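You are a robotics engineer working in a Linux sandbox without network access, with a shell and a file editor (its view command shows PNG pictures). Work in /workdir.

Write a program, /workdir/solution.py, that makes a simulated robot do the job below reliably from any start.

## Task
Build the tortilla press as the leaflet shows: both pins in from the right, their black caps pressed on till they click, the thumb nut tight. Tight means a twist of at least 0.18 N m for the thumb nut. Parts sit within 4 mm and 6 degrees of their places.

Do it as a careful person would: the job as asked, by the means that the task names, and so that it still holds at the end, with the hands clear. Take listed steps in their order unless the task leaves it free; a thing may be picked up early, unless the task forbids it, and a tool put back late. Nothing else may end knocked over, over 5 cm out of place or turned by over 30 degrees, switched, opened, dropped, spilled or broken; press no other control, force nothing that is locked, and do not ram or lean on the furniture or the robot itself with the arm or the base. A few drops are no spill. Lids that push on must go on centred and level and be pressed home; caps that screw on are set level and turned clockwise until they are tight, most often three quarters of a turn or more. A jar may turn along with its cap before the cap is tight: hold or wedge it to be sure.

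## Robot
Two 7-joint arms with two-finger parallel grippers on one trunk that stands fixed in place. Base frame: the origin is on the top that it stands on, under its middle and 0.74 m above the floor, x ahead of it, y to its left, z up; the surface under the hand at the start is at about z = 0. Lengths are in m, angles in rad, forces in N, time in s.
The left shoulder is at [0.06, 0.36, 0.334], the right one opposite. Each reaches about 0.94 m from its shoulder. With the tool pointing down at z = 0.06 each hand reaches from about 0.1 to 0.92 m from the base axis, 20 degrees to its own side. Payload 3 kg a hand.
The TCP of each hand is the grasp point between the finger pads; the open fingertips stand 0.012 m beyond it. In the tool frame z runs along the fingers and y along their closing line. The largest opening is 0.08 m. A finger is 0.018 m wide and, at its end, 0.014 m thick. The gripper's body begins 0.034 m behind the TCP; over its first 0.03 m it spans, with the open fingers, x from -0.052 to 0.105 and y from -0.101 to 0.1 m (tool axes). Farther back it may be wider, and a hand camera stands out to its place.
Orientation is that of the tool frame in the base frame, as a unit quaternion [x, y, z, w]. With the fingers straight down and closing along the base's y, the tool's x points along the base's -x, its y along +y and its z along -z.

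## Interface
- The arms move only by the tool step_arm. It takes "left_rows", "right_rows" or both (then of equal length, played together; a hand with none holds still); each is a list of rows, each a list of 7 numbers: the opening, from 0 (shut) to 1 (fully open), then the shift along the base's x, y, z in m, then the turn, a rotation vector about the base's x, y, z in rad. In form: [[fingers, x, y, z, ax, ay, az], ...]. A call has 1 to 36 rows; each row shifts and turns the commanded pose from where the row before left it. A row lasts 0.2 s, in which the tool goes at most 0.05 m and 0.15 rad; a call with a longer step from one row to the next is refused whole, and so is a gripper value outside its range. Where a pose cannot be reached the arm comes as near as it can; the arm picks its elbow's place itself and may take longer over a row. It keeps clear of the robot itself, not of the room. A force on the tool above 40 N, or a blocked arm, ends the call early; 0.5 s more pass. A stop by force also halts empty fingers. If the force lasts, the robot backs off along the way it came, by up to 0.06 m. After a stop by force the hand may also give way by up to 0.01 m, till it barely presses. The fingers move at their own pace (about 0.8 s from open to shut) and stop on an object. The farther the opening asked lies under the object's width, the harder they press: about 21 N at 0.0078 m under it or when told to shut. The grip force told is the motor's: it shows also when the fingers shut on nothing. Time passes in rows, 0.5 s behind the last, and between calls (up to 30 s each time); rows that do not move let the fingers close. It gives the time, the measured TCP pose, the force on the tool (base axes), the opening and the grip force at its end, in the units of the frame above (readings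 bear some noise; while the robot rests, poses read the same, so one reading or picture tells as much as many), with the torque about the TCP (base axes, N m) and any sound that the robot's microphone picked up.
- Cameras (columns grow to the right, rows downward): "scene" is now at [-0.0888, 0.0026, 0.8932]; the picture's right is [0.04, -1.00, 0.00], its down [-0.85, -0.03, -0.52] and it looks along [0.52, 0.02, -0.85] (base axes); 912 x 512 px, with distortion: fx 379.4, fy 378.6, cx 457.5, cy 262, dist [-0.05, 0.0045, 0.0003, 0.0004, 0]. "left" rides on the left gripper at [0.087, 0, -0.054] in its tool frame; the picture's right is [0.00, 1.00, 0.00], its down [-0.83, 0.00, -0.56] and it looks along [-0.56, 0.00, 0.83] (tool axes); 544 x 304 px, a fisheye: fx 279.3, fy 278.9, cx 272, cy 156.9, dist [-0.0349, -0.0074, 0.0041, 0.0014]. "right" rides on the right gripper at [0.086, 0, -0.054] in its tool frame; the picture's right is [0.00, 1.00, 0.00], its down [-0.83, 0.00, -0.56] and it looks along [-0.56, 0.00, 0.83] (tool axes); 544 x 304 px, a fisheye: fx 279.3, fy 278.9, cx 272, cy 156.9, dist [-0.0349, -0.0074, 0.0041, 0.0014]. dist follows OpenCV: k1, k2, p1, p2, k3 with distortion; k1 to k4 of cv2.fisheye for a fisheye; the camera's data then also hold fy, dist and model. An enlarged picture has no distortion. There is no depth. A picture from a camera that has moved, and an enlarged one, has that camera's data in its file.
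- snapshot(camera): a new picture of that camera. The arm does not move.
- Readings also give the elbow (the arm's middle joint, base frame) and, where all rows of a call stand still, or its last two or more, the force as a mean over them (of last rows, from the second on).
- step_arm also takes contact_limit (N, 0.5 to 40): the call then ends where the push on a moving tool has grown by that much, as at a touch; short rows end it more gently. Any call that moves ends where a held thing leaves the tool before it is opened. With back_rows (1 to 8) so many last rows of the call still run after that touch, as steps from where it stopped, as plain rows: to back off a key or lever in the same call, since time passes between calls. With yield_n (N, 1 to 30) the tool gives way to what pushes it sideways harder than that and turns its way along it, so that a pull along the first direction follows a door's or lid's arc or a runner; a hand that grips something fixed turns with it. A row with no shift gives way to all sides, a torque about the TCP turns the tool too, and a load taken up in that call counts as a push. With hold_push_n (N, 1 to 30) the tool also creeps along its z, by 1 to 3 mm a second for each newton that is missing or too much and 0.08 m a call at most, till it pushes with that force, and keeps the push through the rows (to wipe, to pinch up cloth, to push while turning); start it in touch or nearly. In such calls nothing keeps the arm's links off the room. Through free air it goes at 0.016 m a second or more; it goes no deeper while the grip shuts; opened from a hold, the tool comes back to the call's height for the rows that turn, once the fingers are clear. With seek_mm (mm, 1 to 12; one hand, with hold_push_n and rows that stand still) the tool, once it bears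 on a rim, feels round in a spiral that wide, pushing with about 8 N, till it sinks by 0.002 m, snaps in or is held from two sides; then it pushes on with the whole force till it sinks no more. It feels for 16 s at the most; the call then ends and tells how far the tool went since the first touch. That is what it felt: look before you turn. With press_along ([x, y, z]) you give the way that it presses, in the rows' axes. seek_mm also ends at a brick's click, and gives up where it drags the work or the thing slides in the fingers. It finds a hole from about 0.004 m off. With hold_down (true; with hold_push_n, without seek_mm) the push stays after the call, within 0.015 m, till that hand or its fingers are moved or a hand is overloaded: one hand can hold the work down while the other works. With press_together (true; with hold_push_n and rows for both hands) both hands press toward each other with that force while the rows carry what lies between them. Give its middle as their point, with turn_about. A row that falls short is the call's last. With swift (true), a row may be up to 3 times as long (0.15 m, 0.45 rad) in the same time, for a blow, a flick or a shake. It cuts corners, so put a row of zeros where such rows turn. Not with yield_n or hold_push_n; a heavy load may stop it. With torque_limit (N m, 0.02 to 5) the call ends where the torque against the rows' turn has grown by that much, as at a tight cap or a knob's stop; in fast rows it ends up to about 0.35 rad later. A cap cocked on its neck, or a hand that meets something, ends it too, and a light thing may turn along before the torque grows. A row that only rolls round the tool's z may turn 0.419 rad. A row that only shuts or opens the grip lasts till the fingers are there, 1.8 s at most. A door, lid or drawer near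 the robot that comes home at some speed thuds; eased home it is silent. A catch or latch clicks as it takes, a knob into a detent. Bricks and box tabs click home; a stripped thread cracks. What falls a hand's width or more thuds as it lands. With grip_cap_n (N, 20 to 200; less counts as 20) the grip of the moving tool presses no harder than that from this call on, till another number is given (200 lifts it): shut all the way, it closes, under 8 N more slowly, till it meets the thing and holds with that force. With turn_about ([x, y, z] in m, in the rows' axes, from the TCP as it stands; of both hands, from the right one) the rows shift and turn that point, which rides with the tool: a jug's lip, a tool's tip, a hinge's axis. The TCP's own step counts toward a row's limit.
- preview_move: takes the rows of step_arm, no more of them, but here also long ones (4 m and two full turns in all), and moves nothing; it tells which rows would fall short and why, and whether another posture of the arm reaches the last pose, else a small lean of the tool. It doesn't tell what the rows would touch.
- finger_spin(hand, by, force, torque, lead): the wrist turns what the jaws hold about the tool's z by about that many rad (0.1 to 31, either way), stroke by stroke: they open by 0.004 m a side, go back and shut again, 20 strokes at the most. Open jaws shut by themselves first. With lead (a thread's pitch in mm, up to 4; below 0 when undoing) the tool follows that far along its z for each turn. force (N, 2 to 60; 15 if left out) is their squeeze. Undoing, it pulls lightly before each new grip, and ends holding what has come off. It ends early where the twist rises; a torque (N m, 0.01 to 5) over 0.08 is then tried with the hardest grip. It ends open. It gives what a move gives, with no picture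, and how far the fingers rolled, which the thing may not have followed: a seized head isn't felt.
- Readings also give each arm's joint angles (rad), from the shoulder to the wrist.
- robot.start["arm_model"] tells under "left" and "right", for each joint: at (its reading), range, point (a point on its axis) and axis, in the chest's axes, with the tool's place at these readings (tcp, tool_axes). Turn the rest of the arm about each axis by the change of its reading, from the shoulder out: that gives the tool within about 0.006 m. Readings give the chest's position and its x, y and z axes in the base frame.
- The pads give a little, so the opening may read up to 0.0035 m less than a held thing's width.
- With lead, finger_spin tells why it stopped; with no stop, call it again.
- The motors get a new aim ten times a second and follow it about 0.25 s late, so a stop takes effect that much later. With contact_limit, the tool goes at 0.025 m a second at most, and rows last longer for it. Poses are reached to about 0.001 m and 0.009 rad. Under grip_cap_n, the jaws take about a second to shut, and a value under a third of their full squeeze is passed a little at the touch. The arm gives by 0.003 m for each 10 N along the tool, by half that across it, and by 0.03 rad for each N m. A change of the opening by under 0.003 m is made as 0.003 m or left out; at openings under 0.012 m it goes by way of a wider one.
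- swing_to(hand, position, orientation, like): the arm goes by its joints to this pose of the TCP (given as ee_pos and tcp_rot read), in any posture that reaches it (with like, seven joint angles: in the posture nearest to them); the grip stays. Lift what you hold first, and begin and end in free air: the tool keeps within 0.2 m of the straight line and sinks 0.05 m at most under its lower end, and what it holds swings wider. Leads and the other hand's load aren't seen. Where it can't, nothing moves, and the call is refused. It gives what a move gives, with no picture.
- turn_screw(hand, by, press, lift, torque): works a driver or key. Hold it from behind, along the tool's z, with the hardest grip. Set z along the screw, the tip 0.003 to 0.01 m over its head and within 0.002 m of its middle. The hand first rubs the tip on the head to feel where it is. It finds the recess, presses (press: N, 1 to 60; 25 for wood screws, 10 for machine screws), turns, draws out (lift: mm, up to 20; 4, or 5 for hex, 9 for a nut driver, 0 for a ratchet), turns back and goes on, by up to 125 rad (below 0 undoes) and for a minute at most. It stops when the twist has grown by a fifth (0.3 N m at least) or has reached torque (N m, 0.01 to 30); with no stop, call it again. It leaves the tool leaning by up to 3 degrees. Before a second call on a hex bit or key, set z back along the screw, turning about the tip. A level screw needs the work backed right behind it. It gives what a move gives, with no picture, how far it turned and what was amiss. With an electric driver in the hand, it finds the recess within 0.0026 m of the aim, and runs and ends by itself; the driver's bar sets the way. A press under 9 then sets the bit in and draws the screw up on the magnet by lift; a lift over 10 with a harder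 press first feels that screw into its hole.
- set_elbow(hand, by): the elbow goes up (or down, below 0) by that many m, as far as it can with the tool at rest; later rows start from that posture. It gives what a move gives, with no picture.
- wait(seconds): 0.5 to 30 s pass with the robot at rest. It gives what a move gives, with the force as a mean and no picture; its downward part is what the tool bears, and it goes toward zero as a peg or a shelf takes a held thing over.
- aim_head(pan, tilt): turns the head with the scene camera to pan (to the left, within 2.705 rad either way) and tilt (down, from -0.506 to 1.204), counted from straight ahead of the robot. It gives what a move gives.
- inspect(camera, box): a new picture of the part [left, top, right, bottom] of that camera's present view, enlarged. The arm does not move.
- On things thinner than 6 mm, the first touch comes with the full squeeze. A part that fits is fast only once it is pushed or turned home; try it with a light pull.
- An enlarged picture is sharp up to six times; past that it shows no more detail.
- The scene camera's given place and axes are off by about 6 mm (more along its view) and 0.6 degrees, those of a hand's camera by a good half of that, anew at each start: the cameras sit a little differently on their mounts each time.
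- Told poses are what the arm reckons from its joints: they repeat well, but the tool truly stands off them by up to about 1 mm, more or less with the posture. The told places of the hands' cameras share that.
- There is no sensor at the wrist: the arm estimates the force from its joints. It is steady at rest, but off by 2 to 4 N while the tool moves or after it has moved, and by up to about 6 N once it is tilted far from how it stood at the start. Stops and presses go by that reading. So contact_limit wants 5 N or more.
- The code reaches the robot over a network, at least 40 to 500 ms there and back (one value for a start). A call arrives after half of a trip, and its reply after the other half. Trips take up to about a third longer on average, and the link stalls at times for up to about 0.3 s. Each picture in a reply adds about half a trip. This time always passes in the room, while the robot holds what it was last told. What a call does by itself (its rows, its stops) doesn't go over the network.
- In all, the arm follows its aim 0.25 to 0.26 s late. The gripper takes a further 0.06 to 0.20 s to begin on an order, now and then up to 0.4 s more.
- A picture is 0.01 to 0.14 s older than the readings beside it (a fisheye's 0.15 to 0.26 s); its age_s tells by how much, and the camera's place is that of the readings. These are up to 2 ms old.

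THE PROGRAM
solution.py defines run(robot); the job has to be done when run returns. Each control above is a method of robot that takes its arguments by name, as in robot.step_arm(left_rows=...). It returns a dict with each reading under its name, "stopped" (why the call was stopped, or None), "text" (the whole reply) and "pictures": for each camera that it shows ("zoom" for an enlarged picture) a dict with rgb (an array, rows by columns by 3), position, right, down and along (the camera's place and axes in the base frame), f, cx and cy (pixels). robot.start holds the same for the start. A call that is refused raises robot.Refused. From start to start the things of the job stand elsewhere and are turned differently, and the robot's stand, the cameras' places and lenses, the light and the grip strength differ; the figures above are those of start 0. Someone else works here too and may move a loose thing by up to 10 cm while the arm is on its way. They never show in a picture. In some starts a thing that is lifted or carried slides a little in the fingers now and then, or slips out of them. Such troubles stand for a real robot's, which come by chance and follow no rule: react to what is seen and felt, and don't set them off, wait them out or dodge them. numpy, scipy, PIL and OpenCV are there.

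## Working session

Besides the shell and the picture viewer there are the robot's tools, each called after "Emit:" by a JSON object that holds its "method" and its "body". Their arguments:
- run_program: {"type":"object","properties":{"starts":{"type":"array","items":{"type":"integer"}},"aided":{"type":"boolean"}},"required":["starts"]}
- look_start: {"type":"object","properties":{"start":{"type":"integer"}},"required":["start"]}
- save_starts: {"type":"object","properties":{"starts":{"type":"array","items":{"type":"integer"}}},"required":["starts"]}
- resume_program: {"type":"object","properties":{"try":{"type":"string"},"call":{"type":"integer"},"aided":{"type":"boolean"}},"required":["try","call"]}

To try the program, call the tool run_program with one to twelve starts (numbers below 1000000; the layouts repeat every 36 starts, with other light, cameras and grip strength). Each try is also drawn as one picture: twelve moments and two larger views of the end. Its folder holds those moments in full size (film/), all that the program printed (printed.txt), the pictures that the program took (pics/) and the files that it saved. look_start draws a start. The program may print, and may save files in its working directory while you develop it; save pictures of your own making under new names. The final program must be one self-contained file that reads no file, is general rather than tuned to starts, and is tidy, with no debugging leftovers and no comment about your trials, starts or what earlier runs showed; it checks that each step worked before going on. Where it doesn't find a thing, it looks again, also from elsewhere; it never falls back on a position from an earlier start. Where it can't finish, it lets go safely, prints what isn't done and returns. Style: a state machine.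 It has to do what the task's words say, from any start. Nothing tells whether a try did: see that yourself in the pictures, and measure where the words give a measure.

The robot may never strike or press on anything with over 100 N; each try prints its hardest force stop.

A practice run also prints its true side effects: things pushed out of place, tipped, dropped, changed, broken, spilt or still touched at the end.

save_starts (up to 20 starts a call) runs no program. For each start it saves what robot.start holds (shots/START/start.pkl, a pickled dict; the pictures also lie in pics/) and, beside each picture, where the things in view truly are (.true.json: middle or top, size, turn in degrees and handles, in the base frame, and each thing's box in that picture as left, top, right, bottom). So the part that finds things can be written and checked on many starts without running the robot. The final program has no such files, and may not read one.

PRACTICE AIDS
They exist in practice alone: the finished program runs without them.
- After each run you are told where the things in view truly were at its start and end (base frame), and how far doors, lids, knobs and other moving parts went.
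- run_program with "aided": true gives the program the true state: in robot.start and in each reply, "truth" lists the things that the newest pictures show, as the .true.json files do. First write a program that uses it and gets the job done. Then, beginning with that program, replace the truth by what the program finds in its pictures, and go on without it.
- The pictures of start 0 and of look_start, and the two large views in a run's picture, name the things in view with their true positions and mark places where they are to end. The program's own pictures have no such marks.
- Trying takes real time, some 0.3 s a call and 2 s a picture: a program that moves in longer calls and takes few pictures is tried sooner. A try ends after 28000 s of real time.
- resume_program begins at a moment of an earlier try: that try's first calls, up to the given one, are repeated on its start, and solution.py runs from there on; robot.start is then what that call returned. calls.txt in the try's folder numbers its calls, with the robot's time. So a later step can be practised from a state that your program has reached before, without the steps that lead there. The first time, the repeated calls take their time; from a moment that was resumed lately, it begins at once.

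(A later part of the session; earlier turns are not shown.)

```bash
cd /workdir && cat src/30_fit.py src/35_world.py
```

```text
# ---------------------------------------------------------------- fitting models to pictures

class Estimate:
    """A pose that a fit may adjust, with what was believed about it beforehand."""

    def __init__(self, pose=None, shape=None, shift=1.0, rotation=1.0):
        self.pose = np.eye(4) if pose is None else pose
        self.shape, self.riders = shape, []
        self.believe(shift, rotation)

    def believe(self, shift, rotation, axes=np.eye(3)):
        """Take the present pose as known within these spreads along and about the axes."""
        scaled = np.kron(np.eye(2), axes) / np.r_[np.broadcast_to(shift, 3), np.broadcast_to(rotation, 3)]
        self.prior, self.info = self.pose, scaled @ scaled.T
        return self

    def move_to(self, pose):
        """Give it a new pose, and take along what rides on it."""
        for rider in self.riders:
            rider.pose = pose @ inverse(self.pose) @ rider.pose
        self.pose = pose

    @property
    def position(self):
        return self.pose[:3, 3]

    @property
    def solids(self):
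        return self.shape.solids.moved(self.pose)


def told_pose(picture):
    axes = np.array([picture['right'], picture['down'], picture['along']]).T
    return frame(picture['position'], Rotation.from_matrix(axes).as_matrix())


class View:
    """An enlarged picture. `mount` corrects the camera's seat, `stance` the arm's reckoning;
    `white` is the camera's tone of the press base, `screen` the solids of the robot that may hide things."""

    def __init__(self, picture, camera, carrier, stance):
        self.rgb = picture['rgb']
        self.told = frame((carrier @ camera.seat)[:3, 3], told_pose(picture)[:3, :3])
        self.f, self.centre = picture['f'], np.array([picture['cx'], picture['cy']]) - 0.5
        self.size = np.array(self.rgb.shape[1::-1])
        self.mount, self.white, self.stance, self.screen = camera.mount, camera.white, stance, Solids()

    @property
    def pose(self):
        seated = self.told @ self.mount.pose
        return frame(seated[:3, 3] + self.stance.position, self.stance.pose[:3, :3] @ seated[:3, :3])

    @property
    def eye(self):
        return self.pose[:3, 3]

    def project(self, points):
        pose = self.pose
        local = (points - pose[:3, 3]) @ pose[:3, :3]
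        return self.f * local[..., :2] / np.maximum(local[..., 2:], 1e-3) + self.centre

    def contains(self, pixels, margin=2):
        return ((pixels > margin) & (pixels < self.size - 1 - margin)).all(-1)

    def rays(self, pixels):
        local = np.c_[(pixels - self.centre) / self.f, np.ones(len(pixels))]
        return unit(local @ self.pose[:3, :3].T)

    def on_level(self, pixels, height):
        rays = self.rays(pixels)
        return self.eye + rays * ((height - self.eye[2]) / np.minimum(rays[:, 2:], -1e-3))

    def scale(self, point):
        """Pixels per metre at that point."""
        pose = self.pose
        return self.f / max((point - pose[:3, 3]) @ pose[:3, 2], 0.02)

    def colours(self, pixels, blur):
        """The picture at these pixels (a 2-D array of them), smoothed and lifted off black."""
        low = np.clip(pixels.min((0, 1)) - 3 * blur, 0, self.size - 2).astype(int)
        high = np.clip(pixels.max((0, 1)) + 3 * blur + 2, low + 2, self.size).astype(int)
        patch = self.rgb[low[1]:high[1], low[0]:high[0]].astype(np.float32)
        patch = cv2.GaussianBlur(patch, (4 * blur + 1,) * 2, blur)
        return cv2.remap(patch, (pixels - low).astype(np.float32), None, cv2.INTER_LINEAR,
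                         borderMode=cv2.BORDER_REPLICATE) + BLACK_LEVEL


NEAREST = 30 * MM
Trace = namedtuple('Trace', 'points normals outer')


def trace(view, body, screen):
    """The edges of a body that the view shows: points in the body's frame, their
    normals in the picture, and which of them lie on the silhouette."""
    eye = view.eye
    local, tangents, outward = body.shape.outline(apply(inverse(body.pose), eye))
    points = apply(body.pose, local)
    pixels = view.project(points)
    keep = np.flatnonzero(view.contains(pixels, 3) & (np.linalg.norm(points - eye, axis=1) > NEAREST))
    hiding = Solids.join([body.solids.grown(-0.15 * MM), screen])
    keep = keep[~hiding.hide(points[keep] + 0.4 * MM * unit(eye - points[keep]), eye)]
    points, pixels, axes = points[keep], pixels[keep], body.pose[:3, :3].T
    along = unit(view.project(points + 0.1 * MM * tangents[keep] @ axes) - pixels)
    normals = along[:, ::-1] * (1, -1)
    side = ((view.project(points + 0.1 * MM * outward[keep] @ axes) - pixels) * normals).sum(1)
    normals[side < 0] *= -1
    return Trace(local[keep], normals, outward[keep].any(1))


def find_edges(view, pixels, normals, reach):
    """Search along each normal for the likeliest edge: its offset in pixels and its strength (0 to 1)."""
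    pitch = 1 if reach <= 14 else 2
    n = int(np.ceil(reach / pitch)) + 2
    offsets = np.arange(-n, n + 1) * pitch
    line = pixels[:, None] + offsets[None, :, None] * normals[:, None]
    aside = 2 * pitch * normals[:, None, ::-1] * (1, -1)
    profile = view.colours(np.concatenate([line - aside, line, line + aside]), pitch)
    profile = profile.reshape(3, len(pixels), -1, 3).sum(0) / 3
    change = (profile[:, 2:] - profile[:, :-2]) / profile.mean(1)[:, None] @ TONES
    slope = np.sqrt(np.einsum('ijk,ijk->ij', change, change))
    before, here, after = slope[:, :-2], slope[:, 1:-1], slope[:, 2:]
    strength = here ** 2 / (here ** 2 + EDGE_CONTRAST ** 2) * ((here >= before) & (here > after))
    merit = strength * here ** 0.25 * np.exp(-0.5 * (offsets[2:-2] / (0.6 * reach)) ** 2)
    best = np.arange(len(pixels)), merit.argmax(1)
    bend = np.minimum(before[best] - 2 * here[best] + after[best], -1e-9)
    fraction = np.clip(0.5 * (before[best] - after[best]) / bend, -0.5, 0.5)
    return offsets[2:-2][best[1]] + pitch * fraction, strength[best]


TONES = np.array([[0.3, 0.5, 0.2], [1.5, -1.5, 0], [0, 1.5, -1.5]], np.float32).T
BLACK_LEVEL = 12
EDGE_CONTRAST = 0.06
EDGE_SPREAD = 0.5
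EDGE_COUNT = 20
MODEL_SPREAD = 0.15 * MM
BEVEL = 0.2 * MM
PLAY = 0.5 * MM
Match = namedtuple('Match', 'view body')


def fit(matches, free, screen, reaches, steps=2):
    """Adjust the `free` estimates until the bodies' edges lie on those in the views.

    `reaches` are the shrinking search distances in metres. Some errors are shared by all edges of
    a body: its outline may be a little larger or smaller, and a rider has some play."""
    slots = {id(e): slice(6 * i, 6 * i + 6) for i, e in enumerate(free)}
    bodies = list({id(m.body): m.body for m in matches}.values())
    for stage, reach in enumerate(reaches):
        if stage % 2 == 0:
            traces = [trace(view, body, Solids.join([screen, view.screen] + [b.solids for b in bodies if b is not body]))
                      for view, body in matches]
        for _ in range(steps):
            hessian, gradient = np.zeros((6 * len(free),) * 2), np.zeros(6 * len(free))
            for estimate in free:
                slot = slots[id(estimate)]
                hessian[slot, slot] += estimate.info
                gradient[slot] += estimate.info @ step_between(estimate.pose, estimate.prior)
            for (view, body), edges in zip(matches, traces):
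                if len(edges.points) < 4:
                    continue
                camera = view.pose
                axes, eye = camera[:3, :3], camera[:3, 3]
                points = apply(body.pose, edges.points)
                local = (points - eye) @ axes
                flat = local[:, :2] / local[:, 2:]
                scale = view.f / np.median(local[:, 2])
                span = np.clip(reach * scale, 2.0, 60.0)
                offset, strength = find_edges(view, view.f * flat + view.centre, edges.normals, span)
                weight = strength / (1 + (offset / max(0.3 * span, 0.8)) ** 2) ** 2
                weight *= min(1, EDGE_COUNT / max(weight.sum(), 1)) / max(EDGE_SPREAD, 0.08 * span, MODEL_SPREAD * scale) ** 2
                pull = view.f / local[:, 2:] * np.c_[edges.normals, -(edges.normals * flat).sum(1)]
                world = pull @ axes.T
                rows = np.zeros((len(points), len(gradient)))
                for mover in free:
                    if body is mover or body in mover.riders:
                        rows[:, slots[id(mover)]] = np.c_[world, cross(points - mover.position, world)]
                if id(view.stance) in slots:
                    rows[:, slots[id(view.stance)]] = -np.c_[world, cross(points - eye, world)]
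                if id(view.mount) in slots:
                    rows[:, slots[id(view.mount)]] = -np.c_[pull, cross(local, pull)]
                play = PLAY * any(body in mover.riders for mover in free)
                shared = scale * np.c_[play * edges.normals, BEVEL * edges.outer]
                weighted = rows.T * weight
                weighted -= weighted @ shared @ np.linalg.solve(np.eye(3) + shared.T * weight @ shared, shared.T * weight)
                hessian += weighted @ rows
                gradient += weighted @ offset
            change = np.linalg.solve(hessian, gradient)
            for estimate in free:
                estimate.move_to(nudged(estimate.pose, change[slots[id(estimate)]]))


class Thing(Estimate):
    """Something on the table."""

    def __init__(self, kind, pose):
        super().__init__(pose, kind.shape)
        self.kind, self.fitted, self.score = kind, False, 0.0

    @property
    def corners(self):
        return apply(self.pose, self.kind.corners)


class World:
    """The room's fixed obstacles and the things on the table."""

    def __init__(self):
        self.room, self.things = Solids(), []

    def solids(self, *ignored):
        return Solids.join([thing.solids for thing in self.things if thing not in ignored])

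    def obstacles(self, *ignored):
        return Solids.join([self.room, self.solids(*ignored)])

    @property
    def base(self):
        return self.all(BASE)[0]

    @property
    def press(self):
        return [self.base, *self.base.riders]

    def all(self, kind):
        return [thing for thing in self.things if thing.kind is kind]

    def level_under(self, thing, *ignored):
        """The height of the level surface that is nearest under the thing."""
        corners = thing.corners
        bottom = corners[:, 2].min()
        foot = corners[corners[:, 2] < bottom + 2 * MM].mean(0)
        solids = self.solids(thing, *ignored)
        tops = solids.poses[:, 2, 3] + solids.halves[:, 2]
        under = (np.abs(solids.local(foot[None])[:, 0, :2]) < solids.halves[:, :2]).all(1)
        return tops[under & (solids.poses[:, 2, 2] > 0.99) & (tops < bottom + 3 * MM)].max(initial=0)

    def seats(self, kind):
        return [board.pose @ seat for board in self.things for seat in board.kind.seats.get(kind, ())]

    def at_rest(self, thing, doubt, *ignored):
        """The thing's pose set level on its surface or in its seat, if it's within `doubt` of that."""
        kind, pose = thing.kind, thing.pose
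        up = pose[2, :3]
        if kind.turned and abs(up[2]) < 0.5:
            face, bottom = unit(up * (1, 1, 0)), -np.hypot(*kind.corners[:, :2].T).max()
        else:
            face = np.round(up)
            bottom = (kind.corners @ face).min()
        seats = [seat[2, 3] for seat in self.seats(kind) if np.linalg.norm(seat[:3, 3] - thing.position) < 8 * MM]
        height = seats[0] if seats else self.level_under(thing, *ignored) - bottom
        if angle_between(face, up) < doubt / max(kind.radius, 20 * MM) and abs(pose[2, 3] - height) < doubt:
            return frame((*pose[:2, 3], height), turn_onto(pose[:3, :3] @ face, Z) @ pose[:3, :3])
        return pose
```

```bash
cd /workdir && cat src/40_find.py src/50_arm.py
```

```text
# ---------------------------------------------------------------- finding things

TONE_SPREAD = np.array([0.085, 0.085, 0.45], np.float32)
DIRECTIONS, GUESSES = 8, 25
SURE, DOUBTFUL = 0.68, 0.5
LOCKED = 1e-5
TABLE = (0.12, -0.5), (0.82, 0.54)


def tones(colours):
    """Redness, blueness and brightness of colours, on log scales."""
    logs = np.log(colours)
    return np.stack([logs[..., 0] - logs[..., 1], logs[..., 2] - logs[..., 1], logs.mean(-1)], -1)


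def likeness(measured, tone):
    if tone is None:
        return np.ones(measured.shape[:-1])
    tone = np.float32(tone)
    misfit = (measured - tone) / np.maximum(TONE_SPREAD, 0.35 * np.abs(tone))
    return np.exp(-0.5 * np.einsum('...i,...i', misfit, misfit))


def tones_at(view, points):
    return tones(view.colours(view.project(points)[:, None], 2)[:, 0])


def in_sight(view, points, screen):
    """Which of the points the view shows."""
    seen = view.contains(view.project(points))
    seen[seen] = ~Solids.join([screen, view.screen]).hide(points[seen], view.eye)
    return seen


def edges_found(thing, view, screen, tolerance=0.6 * MM):
    """How many of the thing's edge points the view bears out, and how many it should show."""
    traced = trace(view, thing, Solids.join([screen, view.screen]))
    if len(traced.points) < 8:
        return 0, 0
    points = apply(thing.pose, traced.points)
    span = max(tolerance * view.scale(points.mean(0)), 1.2)
    offsets, strengths = find_edges(view, view.project(points), traced.normals, 2 * span)
    weights = np.where(traced.outer, 1, 0.5)
    return strengths * np.exp(-0.5 * (offsets / span) ** 2) @ weights, weights.sum()


def support(thing, views, screen, tolerance=0.6 * MM):
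    """How well the views bear out a thing's pose: the share of its edges that are there, the share of its
    body that has its colour, and how many whole views of it that is worth."""
    edges, colours, worth = [], [], 0.0
    core = apply(thing.pose, thing.shape.core)
    for view in views:
        seen = in_sight(view, core, screen)
        found, expected = edges_found(thing, view, screen, tolerance)
        if seen.any() and expected:
            edges.append(seen.mean() * found / expected)
            colours.append(seen.mean() * likeness(tones_at(view, core[seen]) - view.white, thing.kind.tone).mean())
            worth += seen.mean()
    return sum(edges) / max(worth, 1e-6), sum(colours) / max(worth, 1e-6), worth


class Chart:
    """The views from one standpoint, laid flat on the table like a map."""

    PITCH = 1.25 * MM

    def __init__(self, views, low, high):
        self.eye, self.white, self.screen = views[0].eye, views[0].white, views[0].screen
        self.low, self.size = low, np.ceil((high - low) / self.PITCH).astype(int)
        image = np.full((*self.size[::-1], 3), 60, np.float32)
        shown = np.zeros(self.size[::-1], np.uint8)
        for view in sorted(views, key=lambda v: v.f):
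            lens = np.array([[view.f, 0, view.centre[0]], [0, view.f, view.centre[1]], [0, 0, 1]])
            ground = np.array([self.PITCH * X, self.PITCH * Y, np.r_[low, 0] - view.eye]).T
            warp = partial(cv2.warpPerspective, M=lens @ view.pose[:3, :3].T @ ground, dsize=tuple(self.size),
                           flags=cv2.INTER_LINEAR | cv2.WARP_INVERSE_MAP, borderMode=cv2.BORDER_TRANSPARENT)
            warp(cv2.GaussianBlur(view.rgb.astype(np.float32), (5, 5), 1) + BLACK_LEVEL, dst=image)
            warp(np.ones(view.size[::-1], np.uint8), dst=shown)
        self.shown = cv2.erode(shown, np.ones((5, 5)), borderValue=0) > 0
        self.tones = (tones(cv2.blur(image, (3, 3))) - self.white).astype(np.float32)
        mixed = cv2.transform(np.log(image), TONES.T)
        across, down = (cv2.Sobel(mixed, -1, *order, scale=0.25) for order in ((1, 0), (0, 1)))
        total = np.ones((1, 3), np.float32)
        xx, xy, yy = (cv2.transform(a * b, total) for a, b in ((across, across), (across, down), (down, down)))
        strength = (xx + yy) / (xx + yy + (2 * EDGE_CONTRAST) ** 2) * self.shown * 255
        direction = np.round(np.arctan2(2 * xy, xx - yy) / (2 * np.pi) * DIRECTIONS).astype(np.int8) % DIRECTIONS
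        sharp = [(strength * (direction == k)).astype(np.uint8) for k in range(DIRECTIONS)]
        self.edges = [np.maximum(sharp[k], np.maximum(sharp[k - 1], sharp[(k + 1) % DIRECTIONS]) // 4 * 3)
                      for k in range(DIRECTIONS)]

    def cells(self, points):
        """Where points appear on the chart."""
        flat = self.eye[:2] + (points[..., :2] - self.eye[:2]) * self.eye[2] / (self.eye[2] - points[..., 2:])
        return (flat - self.low) / self.PITCH

    def indices(self, points):
        cells = np.clip(np.round(self.cells(points)), 0, self.size - 1).astype(np.int32)
        return cells[..., 0] + cells[..., 1] * self.size[0]

    def unexplained(self, things):
        """The part of the chart that is shown and isn't taken up by these things."""
        mask = self.shown.astype(np.uint8)
        for thing in things:
            for hull in thing.shape.hulls:
                cells = np.round(self.cells(apply(thing.pose, hull))).astype(np.int32)
                cv2.fillConvexPoly(mask, cv2.convexHull(cells), 0)
        return mask

    def prepare(self, kind, step):
        """Lay out what the search for that kind looks up: edges by direction, then its colour."""
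        spread = np.ones((max(int(step / self.PITCH) | 1, 3),) * 2, np.uint8)
        colour = (255 * likeness(self.tones, kind.tone) * self.shown).astype(np.uint8)
        self.maps = np.stack([cv2.dilate(e, spread) for e in self.edges] + [colour])

    def hints(self, kind, places, things):
        """How much each place looks like such a thing, by its colour and by edges near it."""
        width = 2 * int(1.3 * kind.shape.solids.halves[0].min() / self.PITCH) + 5
        free = self.unexplained([thing for thing in things if thing.kind.holds])
        busy = cv2.dilate(np.max(self.edges, 0) * free, np.ones((width, width), np.uint8))
        indices = self.indices(places)
        return np.minimum(self.maps[-1].take(indices) * 2.0, busy.take(indices)) * free.take(indices) / 255

    def scores(self, kind, places, rotations, thorough):
        """How well such a thing would match in each turn (rows) at each place (columns)."""
        middle, indices = places.mean(0), self.indices(places)[:, None]
        scores = []
        for rotation in rotations:
            pose = frame(middle, rotation)
            if not (thorough and scores):
                eye = apply(inverse(pose), self.eye)
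                local, tangents, _ = kind.shape.outline(eye)
                keep = np.arange(0, len(local), max(1, len(local) // (140 if thorough else 36)))
                if thorough:
                    lifted = local[keep] + 0.4 * MM * unit(eye - local[keep])
                    keep = keep[~kind.shape.solids.grown(-0.15 * MM).hide(lifted, eye)]
                local = np.concatenate([local[keep], local[keep] + MM * tangents[keep], kind.shape.core[::2], [0 * Z]])
            cells = self.cells(apply(pose, local))
            edge, ahead, core = np.split(cells[:-1] - cells[-1], [len(keep), 2 * len(keep)])
            layers = np.round((np.arctan2(*(ahead - edge).T[::-1]) / np.pi + 0.5) * DIRECTIONS) % DIRECTIONS
            layers = np.r_[layers, np.full(len(core), DIRECTIONS)]
            columns, rows = np.round(np.concatenate([edge, core])).T
            offsets = (columns + (rows + layers * self.size[1]) * self.size[0]).astype(np.int32)
            weights = np.repeat(np.float32([0.7 / len(edge), 0.3 / len(core)]) / 255, [len(edge), len(core)])
            scores.append(self.maps.take(indices + offsets, mode='clip') @ weights)
        return np.array(scores)


class Search:
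    """Looks for things in a set of views, within a part of the table."""

    def __init__(self, world, views, low=TABLE[0], high=TABLE[1], doubt=LOCKED):
        self.world, self.views, self.low, self.high, self.doubt = world, views, np.array(low), np.array(high), doubt

    @cached_property
    def charts(self):
        standpoints = {}
        for view in self.views:
            standpoints.setdefault(id(view.stance), []).append(view)
        return [Chart(group, self.low - 0.17, self.high + 0.17) for group in standpoints.values()]

    def places(self, kind, up):
        """Where the middle of such a thing could be, resting on the table or on what is known."""
        xs, ys = (np.arange(a, b, kind.step) for a, b in zip(self.low, self.high))
        grid = np.stack([*np.meshgrid(xs, ys), np.zeros((len(ys), len(xs)))], -1)
        heights = np.zeros(grid.shape[:2], int)
        for thing in self.world.things:
            if kind.holds:
                for pose, half in zip(thing.solids.poses, thing.solids.halves):
                    inside = (np.abs((grid - pose[:3, 3]) @ pose[:3, :2]) < half[:2]).all(-1)
                    if pose[2, 2] > 0.99:
                        heights[inside] = np.maximum(heights[inside], round((pose[2, 3] + half[2]) / (2 * MM)))
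        width = 2 * int(0.7 * kind.radius / kind.step) + 1
        places = []
        if self.doubt > MM:
            return np.concatenate([grid.reshape(-1, 3) + Z * self.doubt * k for k in (-1.5, 0, 1.5)])
        for level in np.unique(heights[heights < 30]):
            near = cv2.dilate((heights == level).astype(np.uint8), np.ones((width, width), np.uint8)) > 0
            places.append(grid[near & (heights <= level)] + kind.resting(up, Z * 2 * MM * level, 0)[:3, 3])
        return np.concatenate(places)

    def guesses(self, kind):
        """Rough poses for such a thing, the likeliest first."""
        for chart in self.charts:
            chart.prepare(kind, kind.step)
        rough = sorted((guess for up in kind.rests for guess in self.scan(kind, up)), key=lambda guess: -guess[0])
        for chart in self.charts:
            chart.prepare(kind, kind.step / 3)
        fine = sorted((self.sharpen(kind, pose) for _, pose in rough[:GUESSES]), key=lambda guess: -guess[0])
        distinct = []
        for _, pose in fine:
            if all(np.abs(step_between(pose, other) / np.repeat([kind.step, 0.3], 3)).max() > 1 for other in distinct):
                distinct.append(pose)
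        return distinct

    def seen_from(self, kind, places):
        """For each chart (rows), whether it shows each place."""
        seen = np.array([chart.shown.take(chart.indices(places)) for chart in self.charts])
        if kind.holds:
            screen = self.world.solids()
            seen &= [~Solids.join([screen, chart.screen]).hide(places, chart.eye) for chart in self.charts]
        return seen

    def scores(self, kind, places, rotations, seen, thorough=False):
        scores = np.zeros((len(rotations), len(places)), np.float32)
        for chart, shown in zip(self.charts, seen):
            if shown.any():
                scores[:, shown] += chart.scores(kind, places[shown], rotations, thorough)
        return scores / (seen.sum(0) + 0.3)

    def scan(self, kind, up):
        """The best poses, with their scores, among all places and all turns about the upright."""
        flat = kind.corners - np.outer(kind.corners @ up, up)
        count = int(np.ceil(2 * np.pi * np.linalg.norm(flat, axis=1).max() / (1.5 * kind.step)))
        yaws = np.arange(1 if kind.turned and up[2] else count) * 2 * np.pi / count
        if any(abs(up @ twin[:3, :3] @ up - 1) < 1e-6 for twin in kind.twins[1:]):
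            yaws = yaws[yaws < np.pi]
        rotations = [kind.resting(up, 0 * Z, yaw)[:3, :3] for yaw in yaws]
        places = self.places(kind, up)
        hints = np.array([chart.hints(kind, places, self.world.things) if kind.holds else np.ones(len(places))
                          for chart in self.charts])
        places, hints = places[hints.max(0) > 0.5], hints[:, hints.max(0) > 0.5]
        tile = np.clip(0.8 * kind.step / np.ptp(kind.corners @ up), 0.05, 0.3) if kind.holds else 0.3
        tiles = np.round(places / (tile, tile, 0.02)) @ (1, 100, 10000)
        for label in np.unique(tiles):
            group = places[tiles == label]
            seen = self.seen_from(kind, group)
            keep = (hints[:, tiles == label] * seen).sum(0) > 0.5 * np.maximum(seen.sum(0), 1)
            scores = self.scores(kind, group[keep], rotations, seen[:, keep])
            for _ in range(3):
                if scores.max(initial=0) > 0.2:
                    turned, i = np.unravel_index(scores.argmax(), scores.shape)
                    yield scores[turned, i], frame(group[keep][i], rotations[turned])
                    scores[:, np.linalg.norm(group[keep, :2] - group[keep][i, :2], axis=1) < 3 * kind.step] = 0

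    def sharpen(self, kind, pose):
        """The best pose close to a rough one, with its score."""
        offsets = np.arange(-4, 5) * kind.step / 3
        lowest = apply(pose, kind.corners)[:, 2].min()
        lifts = [k * 6 * MM for k in (0, -1, -2, 1) if k == 0 or kind.holds and lowest + k * 6 * MM > -MM]
        places = pose[:3, 3] + np.stack(np.meshgrid(offsets, offsets, lifts), -1).reshape(-1, 3)
        yaws = [0] if kind.turned and abs(pose[2, 2]) > 0.9 else offsets[[4, 1, 2, 3, 5, 6, 7]] * 1.3 / kind.radius
        rotations = [turn(Z * yaw) @ pose[:3, :3] for yaw in yaws]
        seen = self.seen_from(kind, pose[None, :3, 3]).repeat(len(places), 1)
        scores = self.scores(kind, places, rotations, seen, True)
        turned, i = np.unravel_index(scores.argmax(), scores.shape)
        return scores[turned, i], frame(places[i], rotations[turned])

    def settle(self, kind, pose, reach=None, limber=1):
        """Fit such a thing from that pose on; gives it with its score."""
        screen = self.world.solids()
        thing = Thing(kind, pose)
        views = choose_views(self.views, thing, screen)
        matches, reach = [Match(view, thing) for view in views], reach or 0.5 * kind.step + 2 * MM
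        thing.believe((0.02, 0.02, self.doubt), (self.doubt, self.doubt, 10 * DEG))
        fit(matches, [thing], screen, reach * np.array([1, 0.7]))
        if kind.holds:
            thing.believe(3 * MM, limber * 12 * DEG * min(1, 25 * MM / kind.radius))
        fit(matches, [thing], screen, reach * np.array([0.6, 0.4, 0.28, 0.2]))
        return self.rated(thing)

    def rated(self, thing):
        screen = self.world.solids()
        edges, colour, worth = support(thing, choose_views(self.views, thing, screen), screen,
                                       max(MM, 0.009 * thing.kind.radius))
        thing.score = edges * min(1, 0.5 + colour) * min(1, 0.6 + 0.25 * worth)
        if thing.kind.holds:
            core = apply(thing.pose, thing.shape.core)
            clash = (screen.distances(core).min(0) < -MM) | (core[:, 2] < -MM)
            seated = any(np.linalg.norm(seat[:3, 3] - thing.position) < 4 * MM for seat in self.world.seats(thing.kind))
            thing.score = (thing.score + 0.15 * seated) * (clash.mean() <= (0.55 if seated else 0))
        return thing

    def polished(self, thing):
        """The best fit among the thing, its look-alikes and some leaning poses."""
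        kind, best = thing.kind, thing
        others = [thing.pose @ alike for alike in kind.lookalikes]
        if kind.holds and thing.score < SURE:
            others += [nudged(thing.pose, np.r_[0, 0, MM, 22 * DEG * axis]) for axis in (X, Y, -X, -Y)]
        for pose in others:
            other = self.settle(kind, pose, limber=2)
            best = other if other.score > best.score else best
        again = self.settle(kind, best.pose, 2 * MM, limber=2)
        return again if again.score > best.score - 0.03 else best

    def candidates(self, kind):
        """Fitted poses for such a thing: in the seats that are made for it, and wherever else it seems to be."""
        seats = self.world.seats(kind)
        found = [self.settle(kind, seat, 2 * MM) for seat in seats]
        if sum(thing.score > SURE for thing in found) < self.wanted.count(kind):
            for pose in self.guesses(kind):
                found.append(self.settle(kind, pose))
                sure = [thing.position for thing in found if thing.score > SURE]
                apart = sum(all(np.linalg.norm(p - q) > 10 * MM for q in sure[:i]) for i, p in enumerate(sure))
                if len(found) >= len(seats) + (3 if apart >= self.wanted.count(kind) else 8 if kind.holds else 4):
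                    break
        return found

    def find(self, kinds):
        """Look for these things and add them to the world; gives the kinds that weren't found."""
        self.wanted, pool = list(kinds), []
        for kind in dict.fromkeys(kinds):
            pool += self.candidates(kind)
            pool = self.accept(pool, SURE)
        self.accept(pool, DOUBTFUL if kinds[0].holds else 0.4)
        return self.wanted

    def accept(self, pool, least):
        """Take the best candidates into the world, as far as they score that much; gives the others."""
        while pool := sorted((c for c in pool if c.kind in self.wanted and c.score > 0.2), key=lambda c: c.score):
            best = pool[-1]
            if best.score < least - 0.2:
                break
            if not best.fitted:
                pool[-1] = self.polished(best)
                pool[-1].fitted = True
            elif best.score < least:
                break
            else:
                self.world.things.append(best)
                self.wanted.remove(best.kind)
                reach = best.kind.radius + 0.03
                pool = [self.rated(c) if np.linalg.norm(c.position - best.position) < reach + c.kind.radius else c
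                        for c in pool[:-1]]
        return pool


def choose_views(views, thing, screen):
    """From each standpoint the view that shows the most of the thing; for a large one, all that show it."""
    core = apply(thing.pose, thing.shape.core)
    best = {}
    for view in views:
        share = view.contains(view.project(core), 6).mean()
        key = id(view.stance) if thing.kind.radius < 0.07 else id(view)
        if share > 0.2 and (share, view.f) > best.get(key, (0, 0))[:2]:
            best[key] = share, view.f, view
    return [view for _, _, view in best.values() if in_sight(view, core, screen).mean() > 0.2]


def sight_base(views, low, high):
    """Where the press base seems to be to a camera whose seat isn't known yet; None if it isn't seen."""
    search = Search(World(), views, low, high, doubt=8 * MM)
    fits = [search.settle(BASE, shifted(pose, share * (views[0].eye - pose[:3, 3])))
            for pose in search.guesses(BASE)[:4] for share in (-0.01, 0, 0.01)]
    best = max(fits, key=lambda thing: thing.score, default=None)
    return search.polished(best) if best and best.score > DOUBTFUL else None


def calibrate(views, fixtures, reaches, sightings=()):
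    """Adjust the cameras' seats and the places of flat fixtures until all views agree.

    `sightings` tell for some views where they showed the first fixture; the fit starts from there."""
    for thing in fixtures:
        thing.pose = thing.kind.resting(Z, thing.position * (1, 1, 0), np.arctan2(*thing.pose[1::-1, 0]))
        thing.believe((0.02, 0.02, 0.1 * MM), (0.02 * DEG, 0.02 * DEG, 2 * DEG))
    for view, seen in sightings:
        change = fixtures[0].pose @ inverse(seen)
        view.stance.pose = frame(view.stance.position + apply(change, view.eye) - view.eye,
                                 change[:3, :3] @ view.stance.pose[:3, :3])
    matches = [Match(view, thing) for thing in fixtures for view in choose_views(views, thing, Solids())]
    free = {id(e): e for view, thing in matches for e in (thing, view.mount, view.stance)}
    fit(matches, list(free.values()), Solids(), np.array(reaches) * MM)


def take_white(views, base):
    """Note the tone in which each camera shows the top of the press base."""
    points = apply(base.pose, np.mgrid[-80:81:20, -60:61:20, 33:34].reshape(3, -1).T * MM)
    for white in {id(view.white): view.white for view in views}.values():
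        samples = [tones_at(view, points[seen]) for view in views if view.white is white
                   for seen in [in_sight(view, points, Solids())] if seen.any()]
        if samples:
            white[:] = np.median(np.concatenate(samples), 0)


# ---------------------------------------------------------------- the arm's own geometry

def hand_shape():
    shape = Shape(3.2).box((-20, 20), (-101, 101), (-46, -34)).box((-25, 25), (-103, 103), (-68, -46))
    shape.box((-32, 32), (-101, 101), (-108, -68)).box((-53, -30), (-17, 17), (-82, -44))
    shape.box((-37, 37), (-90, -20), (-147, -108)).box((-7, 7), (40, 104), (-127, -108))
    shape.include(Shape(2).box((-13, 13), (-13, 13), (-13, 13)), (93, 0, -65), turn(-34 * DEG * Y))
    shape.include(Shape(3).box((-32, 32), (-5, 5), (-5, 5)), (56, 0, -84), turn(-22 * DEG * Y))
    return shape.lathe([(46, -175), (46, -108)])


def finger_shape():
    shape = Shape(1.3).box((-9, 9), (0, 15), (3, 12)).box((-9, 9), (0, 18), (-5, 3))
    return shape.box((-10, 10), (4, 22), (-15, -5)).box((-10.5, 10.5), (8, 26), (-34, -15))


HAND, FINGER = hand_shape(), finger_shape()


def finger_poses(width):
    return [frame(Y * width / 2), frame(-Y * width / 2) @ spin(Z, np.pi)]


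def hand_solids(width):
    return Solids.join([HAND.solids] + [FINGER.solids.moved(p) for p in finger_poses(width)])


def rotations(axis, angles):
    """Rotation matrices about one axis for many angles."""
    k = np.array([[0, -axis[2], axis[1]], [axis[2], 0, -axis[0]], [-axis[1], axis[0], 0]])
    return np.eye(3) + np.sin(angles)[:, None, None] * k + (1 - np.cos(angles))[:, None, None] * (k @ k)


class Kinematics:
    """Forward and inverse kinematics of one arm for many postures at once, and its links as balls."""

    def __init__(self, model, chest):
        self.at = np.array(model['at'])
        self.low, self.high = np.array(model['range']).T
        self.points = apply(chest, model['point'])
        self.axes = unit(np.array(model['axis'])) @ chest[:3, :3].T
        axes = Rotation.from_matrix(np.array(model['tool_axes']).T).as_matrix()
        self.tool = chest @ frame(model['tcp'], axes)
        shoulder, upper, elbow, wrist, roll = self.points[[1, 2, 3, 5, 6]]
        bend, flex = self.axes[[3, 5]]
        forearm = self.axes[4] * np.sign(self.axes[4] @ (wrist - elbow))
        down = self.tool[:3, 2]
        knuckle = roll + down * ((wrist - roll) @ down)
        balls = [(1, shoulder + (upper - shoulder) * f, 0.062) for f in (0.35, 0.55, 0.75)]
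        balls += [(2, elbow + bend * s, 0.057) for s in (-0.06, 0, 0.06)]
        balls += [(3, wrist - forearm * d, 0.06) for d in (0.33, 0.28, 0.22)]
        balls += [(4, wrist - forearm * d + flex * s, r) for d, s, r in (
            (0.18, 0.045, 0.052), (0.13, 0.075, 0.038), (0.08, 0.085, 0.038), (0, 0.075, 0.057), (0, 0.04, 0.057))]
        balls += [(5, wrist, 0.055), (5, (wrist + knuckle) / 2, 0.055), (5, knuckle + down * 0.005, 0.057),
                  (5, knuckle - down * 0.035, 0.055)]
        self.links, self.centres, self.radii = (np.array(column) for column in zip(*balls))
        foot = Shape(50).lathe([(78, 0), (78, 30), (66, 30), (66, 400)])
        foot.box((-155, 20), (-96, 96), (0, 30)).box((-155, 0), (-70, 70), (0, 130))
        self.column = foot.solids.moved(frame(shoulder * (1, 1, 0)))

    def chain(self, postures):
        """For each posture, how each link has moved from where the model describes it."""
        postures = np.atleast_2d(postures)
        moves = np.zeros((len(postures), 7, 4, 4))
        moves[..., 3, 3] = 1
        for j in range(7):
            rotation = rotations(self.axes[j], postures[:, j] - self.at[j])
            moves[:, j, :3, :3], moves[:, j, :3, 3] = rotation, self.points[j] - rotation @ self.points[j]
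            if j:
                moves[:, j] = moves[:, j - 1] @ moves[:, j]
        return moves

    def poses(self, postures):
        return self.chain(postures)[:, 6] @ self.tool

    def balls(self, postures):
        moves = self.chain(postures)[:, self.links]
        return np.einsum('nbij,bj->nbi', moves[..., :3, :3], self.centres) + moves[..., :3, 3]

    def may_reach(self, goals):
        """Which goals aren't plainly too far away."""
        return np.linalg.norm(goals[:, :3, 3] - 0.207 * goals[:, :3, 2] - self.points[1], axis=1) < 0.8

    def solve(self, goals, seeds, rounds=30, slack=0.08):
        """Postures near the seeds that reach the goals, and which of them do."""
        postures = np.array(np.atleast_2d(seeds), float)
        goals = np.broadcast_to(goals, (len(postures), 4, 4))
        weights = np.array([1, 1, 1, 0.3, 0.3, 0.3])
        for count in range(rounds + 1):
            moves = self.chain(postures)
            poses = moves[:, 6] @ self.tool
            twist = Rotation.from_matrix(goals[:, :3, :3] @ poses[:, :3, :3].transpose(0, 2, 1)).as_rotvec()
            error = np.c_[goals[:, :3, 3] - poses[:, :3, 3], twist] * weights
            reached = np.linalg.norm(error, axis=1) < 0.3 * MM
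            if reached.all() or count == rounds:
                return postures, reached
            axes = np.einsum('njab,jb->nja', moves[..., :3, :3], self.axes)
            points = np.einsum('njab,jb->nja', moves[..., :3, :3], self.points) + moves[..., :3, 3]
            columns = np.concatenate([cross(axes, poses[:, None, :3, 3] - points), axes], 2) * weights
            pinned = (postures <= self.low + slack) | (postures >= self.high - slack)
            for _ in range(2 if pinned.any() else 1):
                gram = columns.transpose(0, 2, 1) @ columns + 2e-4 * np.eye(6)
                change = (columns @ np.linalg.solve(gram, error[..., None]))[..., 0]
                columns = columns * ~(pinned & (change * (postures - (self.low + self.high) / 2) > 0))[..., None]
            change *= np.minimum(1, 0.5 / np.maximum(np.abs(change).max(1, keepdims=True), 1e-9))
            postures = np.clip(postures + change, self.low + slack, self.high - slack)
```

```bash
cd /workdir && cat src/60_motion.py
```

```text
# ---------------------------------------------------------------- cameras and arms

FULL_OPENING = 0.08
ROOMY = 30 * MM
PALE_WOOD = 0.16, -0.31, 4.72
SEEDS = np.array([(0, 0.2, 0, 2, 0, 1, 0)] * 2 + [(-0.64 * side, 0.2, 0.8 * side, 2, 0, 1, 0) for side in (1, -1)]
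                 + [(0, 0.3, 0, 2.8, 2.6 * side, 0.1, 0) for side in (1, -1)])
Load = namedtuple('Load', 'thing grasp')


class Trouble(Exception):
    """A step did not work out as meant."""


class Refusal(Trouble):
    """The robot would not make a move."""


class Camera:
    """One of the robot's cameras, with the estimate of how it truly sits."""

    def __init__(self, name, picture, carrier, shift, rotation):
        self.name, self.fisheye = name, picture.get('model') == 'fisheye'
        self.lens = np.array([[picture['f'], 0, picture['cx']], [0, picture['fy'], picture['cy']], [0, 0, 1]])
        self.dist, self.size = np.array(picture['dist']), np.array(picture['rgb'].shape[1::-1])
        self.seat = inverse(carrier) @ told_pose(picture)
        self.mount = Estimate(shift=(shift, shift, 2 * shift), rotation=rotation)
        self.white = np.array(PALE_WOOD, np.float32)

    def pose(self, carrier):
        return carrier @ self.seat @ self.mount.pose

    def pixels(self, carrier, points):
        local = apply(inverse(self.pose(carrier)), points)
        local[:, 2] = np.maximum(local[:, 2], 0.3 * np.linalg.norm(local, axis=1))
        project = cv2.fisheye.projectPoints if self.fisheye else cv2.projectPoints
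        return project(local[:, None], np.zeros(3), np.zeros(3), self.lens, self.dist)[0][:, 0]

    def sees(self, carrier, point, screen):
        pixel = self.pixels(carrier, point[None])[0]
        inside = (np.abs(pixel - self.size / 2) < self.size / 2 - 8).all()
        return inside and not screen.hide(point[None], self.pose(carrier)[:3, 3])[0]

    def box(self, carrier, points):
        """The part of the picture that holds the points, or None if they are out of sight."""
        pixels = self.pixels(carrier, points)
        middle = (pixels.min(0) + pixels.max(0)) / 2
        half = np.maximum(np.ptp(pixels, axis=0) / 2, self.size / 14)
        low, high = np.clip([middle - half, middle + half], 0, self.size)
        return [float(v) for v in (*low, *high)] if min(high - low) > 20 else None


class Arm:
    """One arm: its readings, its motions and the planning of free paths."""

    def __init__(self, cell, name):
        self.cell, self.name = cell, name
        start = cell.readings
        chest = frame(start['chest position'], Rotation.from_matrix(np.array(start['chest axes']).T).as_matrix())
        self.model = Kinematics(start['arm_model'][name], chest)
        self.side = np.sign(self.model.points[0, 1])
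        self.camera = Camera(name, start['pictures'][name], self.pose, 2.5 * MM, 0.35 * DEG)
        self.aim, self.opening, self.load, self.exits = self.pose, FULL_OPENING, None, []
        self.berth = frame((0.42, 0.36 * self.side, 0.42), turn(np.pi * Y))
        self.berth_posture = self.postures(self.berth[None], ENVELOPE)[0][0]
        self.parked = self.solids_at(self.berth_posture, self.berth, FULL_OPENING)

    def reading(self, key):
        return np.array(self.cell.readings[f'{self.name}_{key}'])

    @property
    def pose(self):
        return frame(self.reading('ee_pos'), Rotation.from_quat(self.reading('tcp_rot')).as_matrix())

    @property
    def posture(self):
        return self.reading('joint angles')

    @property
    def width(self):
        return float(self.reading('gripper_width'))

    @property
    def force(self):
        return self.reading('ft_force')

    @property
    def other(self):
        return next(arm for arm in self.cell.arms if arm is not self)

    @property
    def solids(self):
        return self.solids_at(self.posture, self.pose, self.width)

    def solids_at(self, posture, pose, width):
        balls = self.model.balls(posture)[0]
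        links = Solids([frame(b) for b in balls], np.repeat(self.model.radii, 3), np.ones(len(balls)))
        return Solids.join([links, self.model.column, hand_solids(width).moved(pose)])

    # -------- moving

    def command(self, control, **arguments):
        """Call one of the robot's controls; tells why it stopped early, if it did."""
        try:
            self.cell.readings = reply = getattr(self.cell.robot, control)(**arguments)
        except self.cell.robot.Refused as refusal:
            raise Refusal(f'{control} was refused: {refusal}') from None
        self.cell.sounds += str(reply.get('heard', ''))
        for arm in self.cell.arms:
            if arm.load:
                arm.load.thing.pose = arm.pose @ arm.load.grasp
        return reply['stopped']

    def move(self, goal, pace=30 * MM, settle=0, **options):
        """Go straight to the goal, by at most `pace` a row; tells why it stopped early, if it did."""
        start, step = self.aim, step_between(self.aim, goal)
        count = int(np.ceil(max(np.linalg.norm(step[:3]) / pace, np.linalg.norm(step[3:]) / 0.12, 1)))
        steps = [step / count] * count + [np.zeros(6)] * settle
        for first in range(0, len(steps), 36):
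            stopped = self.command('step_arm', **self.rows(steps[first:first + 36]), **options)
            if stopped:
                way = unit(step[:3])
                self.aim = frame(start[:3, 3] + way * (step_between(start, self.pose)[:3] @ way), self.pose[:3, :3])
                return stopped
        self.aim = goal
        return None

    def rows(self, steps):
        return {f'{self.name}_rows': [[self.opening / FULL_OPENING, *map(float, step)] for step in steps]}

    def feel_in(self, way, push):
        """Feel round for the hole that the load has missed, and push it in."""
        self.command('step_arm', **self.rows(np.zeros((2, 6))), press_along=way.tolist(), hold_push_n=push, seek_mm=4)
        self.aim = self.pose

    def go(self, goal, pace=30 * MM, settle=4):
        """Go straight to the goal through what should be free air."""
        stopped = self.move(goal, pace, settle)
        if stopped or distance(self.pose, goal) > 5 * MM:
            self.aim = self.pose
            raise Trouble(f'the {self.name} hand fell short: {stopped}')

    def withdraw(self):
        """Go back to free air by the way that was noted on going in."""
        while self.exits:
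            self.go(self.exits.pop(0), pace=15 * MM, settle=0 if self.exits else 2)

    def grip(self, opening):
        self.opening = float(np.clip(opening, 0, FULL_OPENING))
        return self.move(self.aim)

    def swing(self, posture, pose):
        stopped = self.command('swing_to', hand=self.name, position=pose[:3, 3].tolist(), like=posture.tolist(),
                               orientation=Rotation.from_matrix(pose[:3, :3]).as_quat().tolist())
        self.aim = self.pose if stopped else pose
        if stopped:
            raise Trouble(f'the {self.name} arm was stopped on its way: {stopped}')

    def travel(self, posture, pose):
        """Take the tool to a pose in a given posture, round whatever is in the way."""
        refused, stops = [], self.route(posture, [])
        while stops:
            stop = stops.pop(0)
            try:
                self.swing(stop, self.model.poses(stop)[0] if stops else pose)
            except Refusal:
                refused.append(np.array([self.posture, stop]))
                if len(refused) > 8:
                    raise
                stops = self.route(posture, refused)
        self.command('wait', seconds=0.8)

    # -------- planning

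    def obstacles(self, *ignored):
        held = [self.load.thing] if self.load else []
        return Solids.join([self.cell.world.obstacles(*ignored, *held), self.other.solids])

    def link_gaps(self, postures, solids):
        balls = self.model.balls(postures)
        distances = solids.distances(balls.reshape(-1, 3)).min(0).reshape(balls.shape[:2])
        return (distances - self.model.radii).min(1)

    def hand_gaps(self, poses, solids, width, reach=ROOMY):
        """The room left round the hand's body, and round its fingers."""
        solids = Solids.join([solids, self.model.column])
        fingers = [FINGER.cloud.gaps(poses @ finger, solids, reach) for finger in finger_poses(width)]
        return HAND.cloud.gaps(poses, solids, reach), np.minimum(*fingers)

    def gaps(self, postures, solids):
        """The room left round the whole arm and its load."""
        poses = self.model.poses(postures)
        gaps = [self.link_gaps(postures, solids), *self.hand_gaps(poses, solids, self.width)]
        if self.load:
            gaps.append(self.load.thing.shape.cloud.gaps(poses @ self.load.grasp, solids, ROOMY))
        return np.min(gaps, 0)

    def strain(self, postures, solids):
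        """How awkward postures are; infinite where a link comes too near to something."""
        model = self.model
        slack = np.minimum(postures - model.low, model.high - postures)
        cramped = (np.maximum(0.4 - slack, 0) ** 2).sum(1) * 10
        stretched = np.maximum(0.9 - postures[:, 3], 0) * 3
        gaps = self.link_gaps(postures, solids)
        costs = cramped + stretched + 0.2 * postures[:, 2] ** 2 + np.maximum(1 - gaps / (1.5 * ROOMY), 0) * 2
        return np.where(gaps > 12 * MM, costs + 0.05 * np.abs(postures - self.posture).sum(1), np.inf)

    def postures(self, poses, solids):
        """The least awkward posture for each pose, and its strain."""
        model = self.model
        reach = poses[:, :3, 3] - 0.2 * poses[:, :3, 2] - model.points[0]
        heading = np.arctan2(reach[:, 1], reach[:, 0])
        count = len(SEEDS) - 2 * (np.linalg.norm(reach[:, :2], axis=1).min() > 0.36)
        seeds = np.tile(SEEDS[:count], (len(poses), 1, 1))
        seeds[..., 0] += heading[:, None] * model.axes[0, 2]
        seeds, goals = seeds.reshape(-1, 7), np.repeat(poses, count, 0)
        seeds[:, 6] = (model.low[6] + model.high[6]) / 2
        tools = model.poses(seeds)
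        twist = Rotation.from_matrix(tools[:, :3, :3].transpose(0, 2, 1) @ goals[:, :3, :3]).as_quat(canonical=True)
        roll = 2 * np.arctan2(twist[:, 2], twist[:, 3])
        roll[1::count] -= 2 * np.pi * np.sign(roll[1::count])
        seeds[:, 6] += np.clip(roll, -2.6, 2.6) * np.sign(model.axes[6] @ model.tool[:3, 2])
        postures, reached = model.solve(goals, seeds, 20)
        costs = np.where(reached, self.strain(postures, solids), np.inf).reshape(-1, count)
        return postures.reshape(-1, count, 7)[np.arange(len(poses)), costs.argmin(1)], costs.min(1)

    def route(self, goal, refused):
        """The postures to swing through on the way to the goal posture, shunning swings like the refused ones."""
        solids = self.obstacles()
        ends = np.array([self.posture, goal])

        def passable(pair, gaps):
            return all(np.abs(pair - swing).max() > 0.3 for swing in refused) and self.can_swing(*pair, solids, *gaps)

        if passable(ends, self.gaps(ends, solids)):
            return [goal]
        random = self.cell.random
        blend = np.repeat([0, 0.3, 0.5, 0.7, 1], 4)[:, None]
        seeds = ends[0] * (1 - blend) + ends[1] * blend
        poses = self.model.poses(seeds)
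        poses[:, 2, 3] += np.tile([0.05, 0.11, 0.2, 0.32], 5)
        nodes = np.concatenate([ends, self.model.solve(poses, seeds)[0]])
        blocked = set()
        for spread in (0.15, 0.3, 0.5, 0.7):
            gaps = self.gaps(nodes, solids)
            lengths = 0.7 + np.abs(nodes[:, None] - nodes[None]).max(2)
            usable = (gaps > 10 * MM) | (np.arange(len(nodes)) < 2)
            lengths[~usable] = lengths[:, ~usable] = np.inf
            for i, j in blocked:
                lengths[i, j] = lengths[j, i] = np.inf
            free = set()
            for _ in range(60):
                before = dijkstra(lengths, indices=1, return_predecessors=True)[1]
                if before[0] < 0:
                    break
                path = [0]
                while path[-1] != 1:
                    path.append(before[path[-1]])
                for i, j in zip(path, path[1:]):
                    if (i, j) not in free and not passable(nodes[[i, j]], gaps[[i, j]]):
                        blocked.add((i, j))
                        lengths[i, j] = lengths[j, i] = np.inf
                        break
                    free.add((i, j))
                else:
                    return list(nodes[path[1:]])
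            more = nodes[random.integers(len(nodes), size=40)] + random.normal(0, spread, (40, 7))
            nodes = np.concatenate([nodes, np.clip(more, self.model.low + 0.2, self.model.high - 0.2)])
        raise Trouble(f'no free way for the {self.name} arm')

    def can_swing(self, start, end, solids, start_gap, end_gap):
        blend = np.linspace(0, 1, 3 + int(np.abs(end - start).max() / 0.025))[:, None]
        postures = start + blend * (end - start)
        track = self.model.poses(postures)[:, :3, 3]
        straight = track[0] + blend * (track[-1] - track[0])
        if np.linalg.norm(track - straight, axis=1).max() > 0.15 or track[:, 2].min() < straight[:, 2].min() - 0.03:
            return False
        needed = np.full(len(blend), 18 * MM)
        for posture, gap in ((start, start_gap), (end, end_gap)):
            needed = np.minimum(needed, min(gap, 0.8 * gap) - 1.5 * MM + 0.04 * np.abs(postures - posture).max(1))
        return all((self.gaps(postures[k::4], solids) >= needed[k::4]).all() for k in (2, 0, 1, 3) if k < len(blend))

    # -------- looking

    def stand_to_see(self, point, range_, heading=None, slant=25 * DEG, ignored=()):
        """Put the camera at that range from the point, looking at it along the heading
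        (seen from above) and at the slant from upright, as nearly as the room allows."""
        yaws, slants = (g.ravel() for g in np.meshgrid(np.arange(0, 360, 22.5) * DEG, np.array([5, 20, 35, 50]) * DEG))
        sight = turn(-28 * DEG * Y) @ Z
        poses = np.array([frame(point, turn(Z * yaw) @ turn(Y * (np.pi + 28 * DEG - s)))
                          @ frame(-range_ * sight - self.camera.seat[:3, 3]) for yaw, s in zip(yaws, slants)])
        solids = self.obstacles()
        postures, costs = self.postures(poses, solids)
        costs += 3 * np.abs(slants - slant)
        if heading is not None:
            costs += 4 * (1 - np.cos(yaws - heading))
        screen = self.obstacles(*ignored)
        around = point + 12 * MM * np.array([X, -X, Y, -Y, Z]) + 5 * MM * Z
        costs += [3 * screen.hide(around, self.camera.pose(pose)[:3, 3]).mean() for pose in poses]
        costs[self.gaps(postures, solids) < 20 * MM] = np.inf
        for best in np.argsort(costs)[:4]:
            if np.isfinite(costs[best]):
                try:
                    return self.travel(postures[best], poses[best])
                except Trouble as trouble:
                    print('another viewpoint is tried:', trouble)
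        raise Trouble(f'the {self.name} camera cannot get a view')

    def park(self):
        if np.abs(step_between(self.pose, self.berth)).max() > 0.02:
            self.travel(self.berth_posture, self.berth)

    def look(self, points, stance=None):
        return self.cell.look(self.camera, self.pose, points, stance)


class Cell:
    """The robot, its cameras and what it knows of the table."""

    def __init__(self, robot):
        self.robot, self.readings, self.sounds = robot, robot.start, ''
        self.world, self.random = World(), np.random.default_rng(0)
        self.head = Camera('scene', robot.start['pictures']['scene'], np.eye(4), 5 * MM, 0.6 * DEG)
        self.arms = self.left, self.right = Arm(self, 'left'), Arm(self, 'right')
        self.head_stance = Estimate(shift=LOCKED, rotation=LOCKED)

    def arms_for(self, point):
        """Both arms, the one on the point's side first."""
        return sorted(self.arms, key=lambda arm: -arm.side * point[1])

    def squeeze(self, shift):
        """Shift the right hand by that much, and the left one against it."""
        rows = {}
        for arm, share in ((self.left, -shift), (self.right, shift)):
            rows.update(arm.rows([np.r_[share, 0, 0, 0], np.zeros(6), np.zeros(6)]))
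            arm.aim = shifted(arm.aim, share)
        return self.right.command('step_arm', **rows)

    def look(self, camera, carrier, points, stance=None):
        """An enlarged picture that holds the points, or None if they are out of sight."""
        box = camera.box(carrier, points)
        if box is None:
            return None
        picture = self.robot.inspect(camera=camera.name, box=box)['pictures']['zoom']
        view = View(picture, camera, carrier, stance or Estimate())
        robot = Solids.join([arm.solids for arm in self.arms]).grown(8 * MM * (camera is self.head))
        view.screen = robot.pick(robot.distances(view.eye[None])[:, 0] > 12 * MM)
        return view
```

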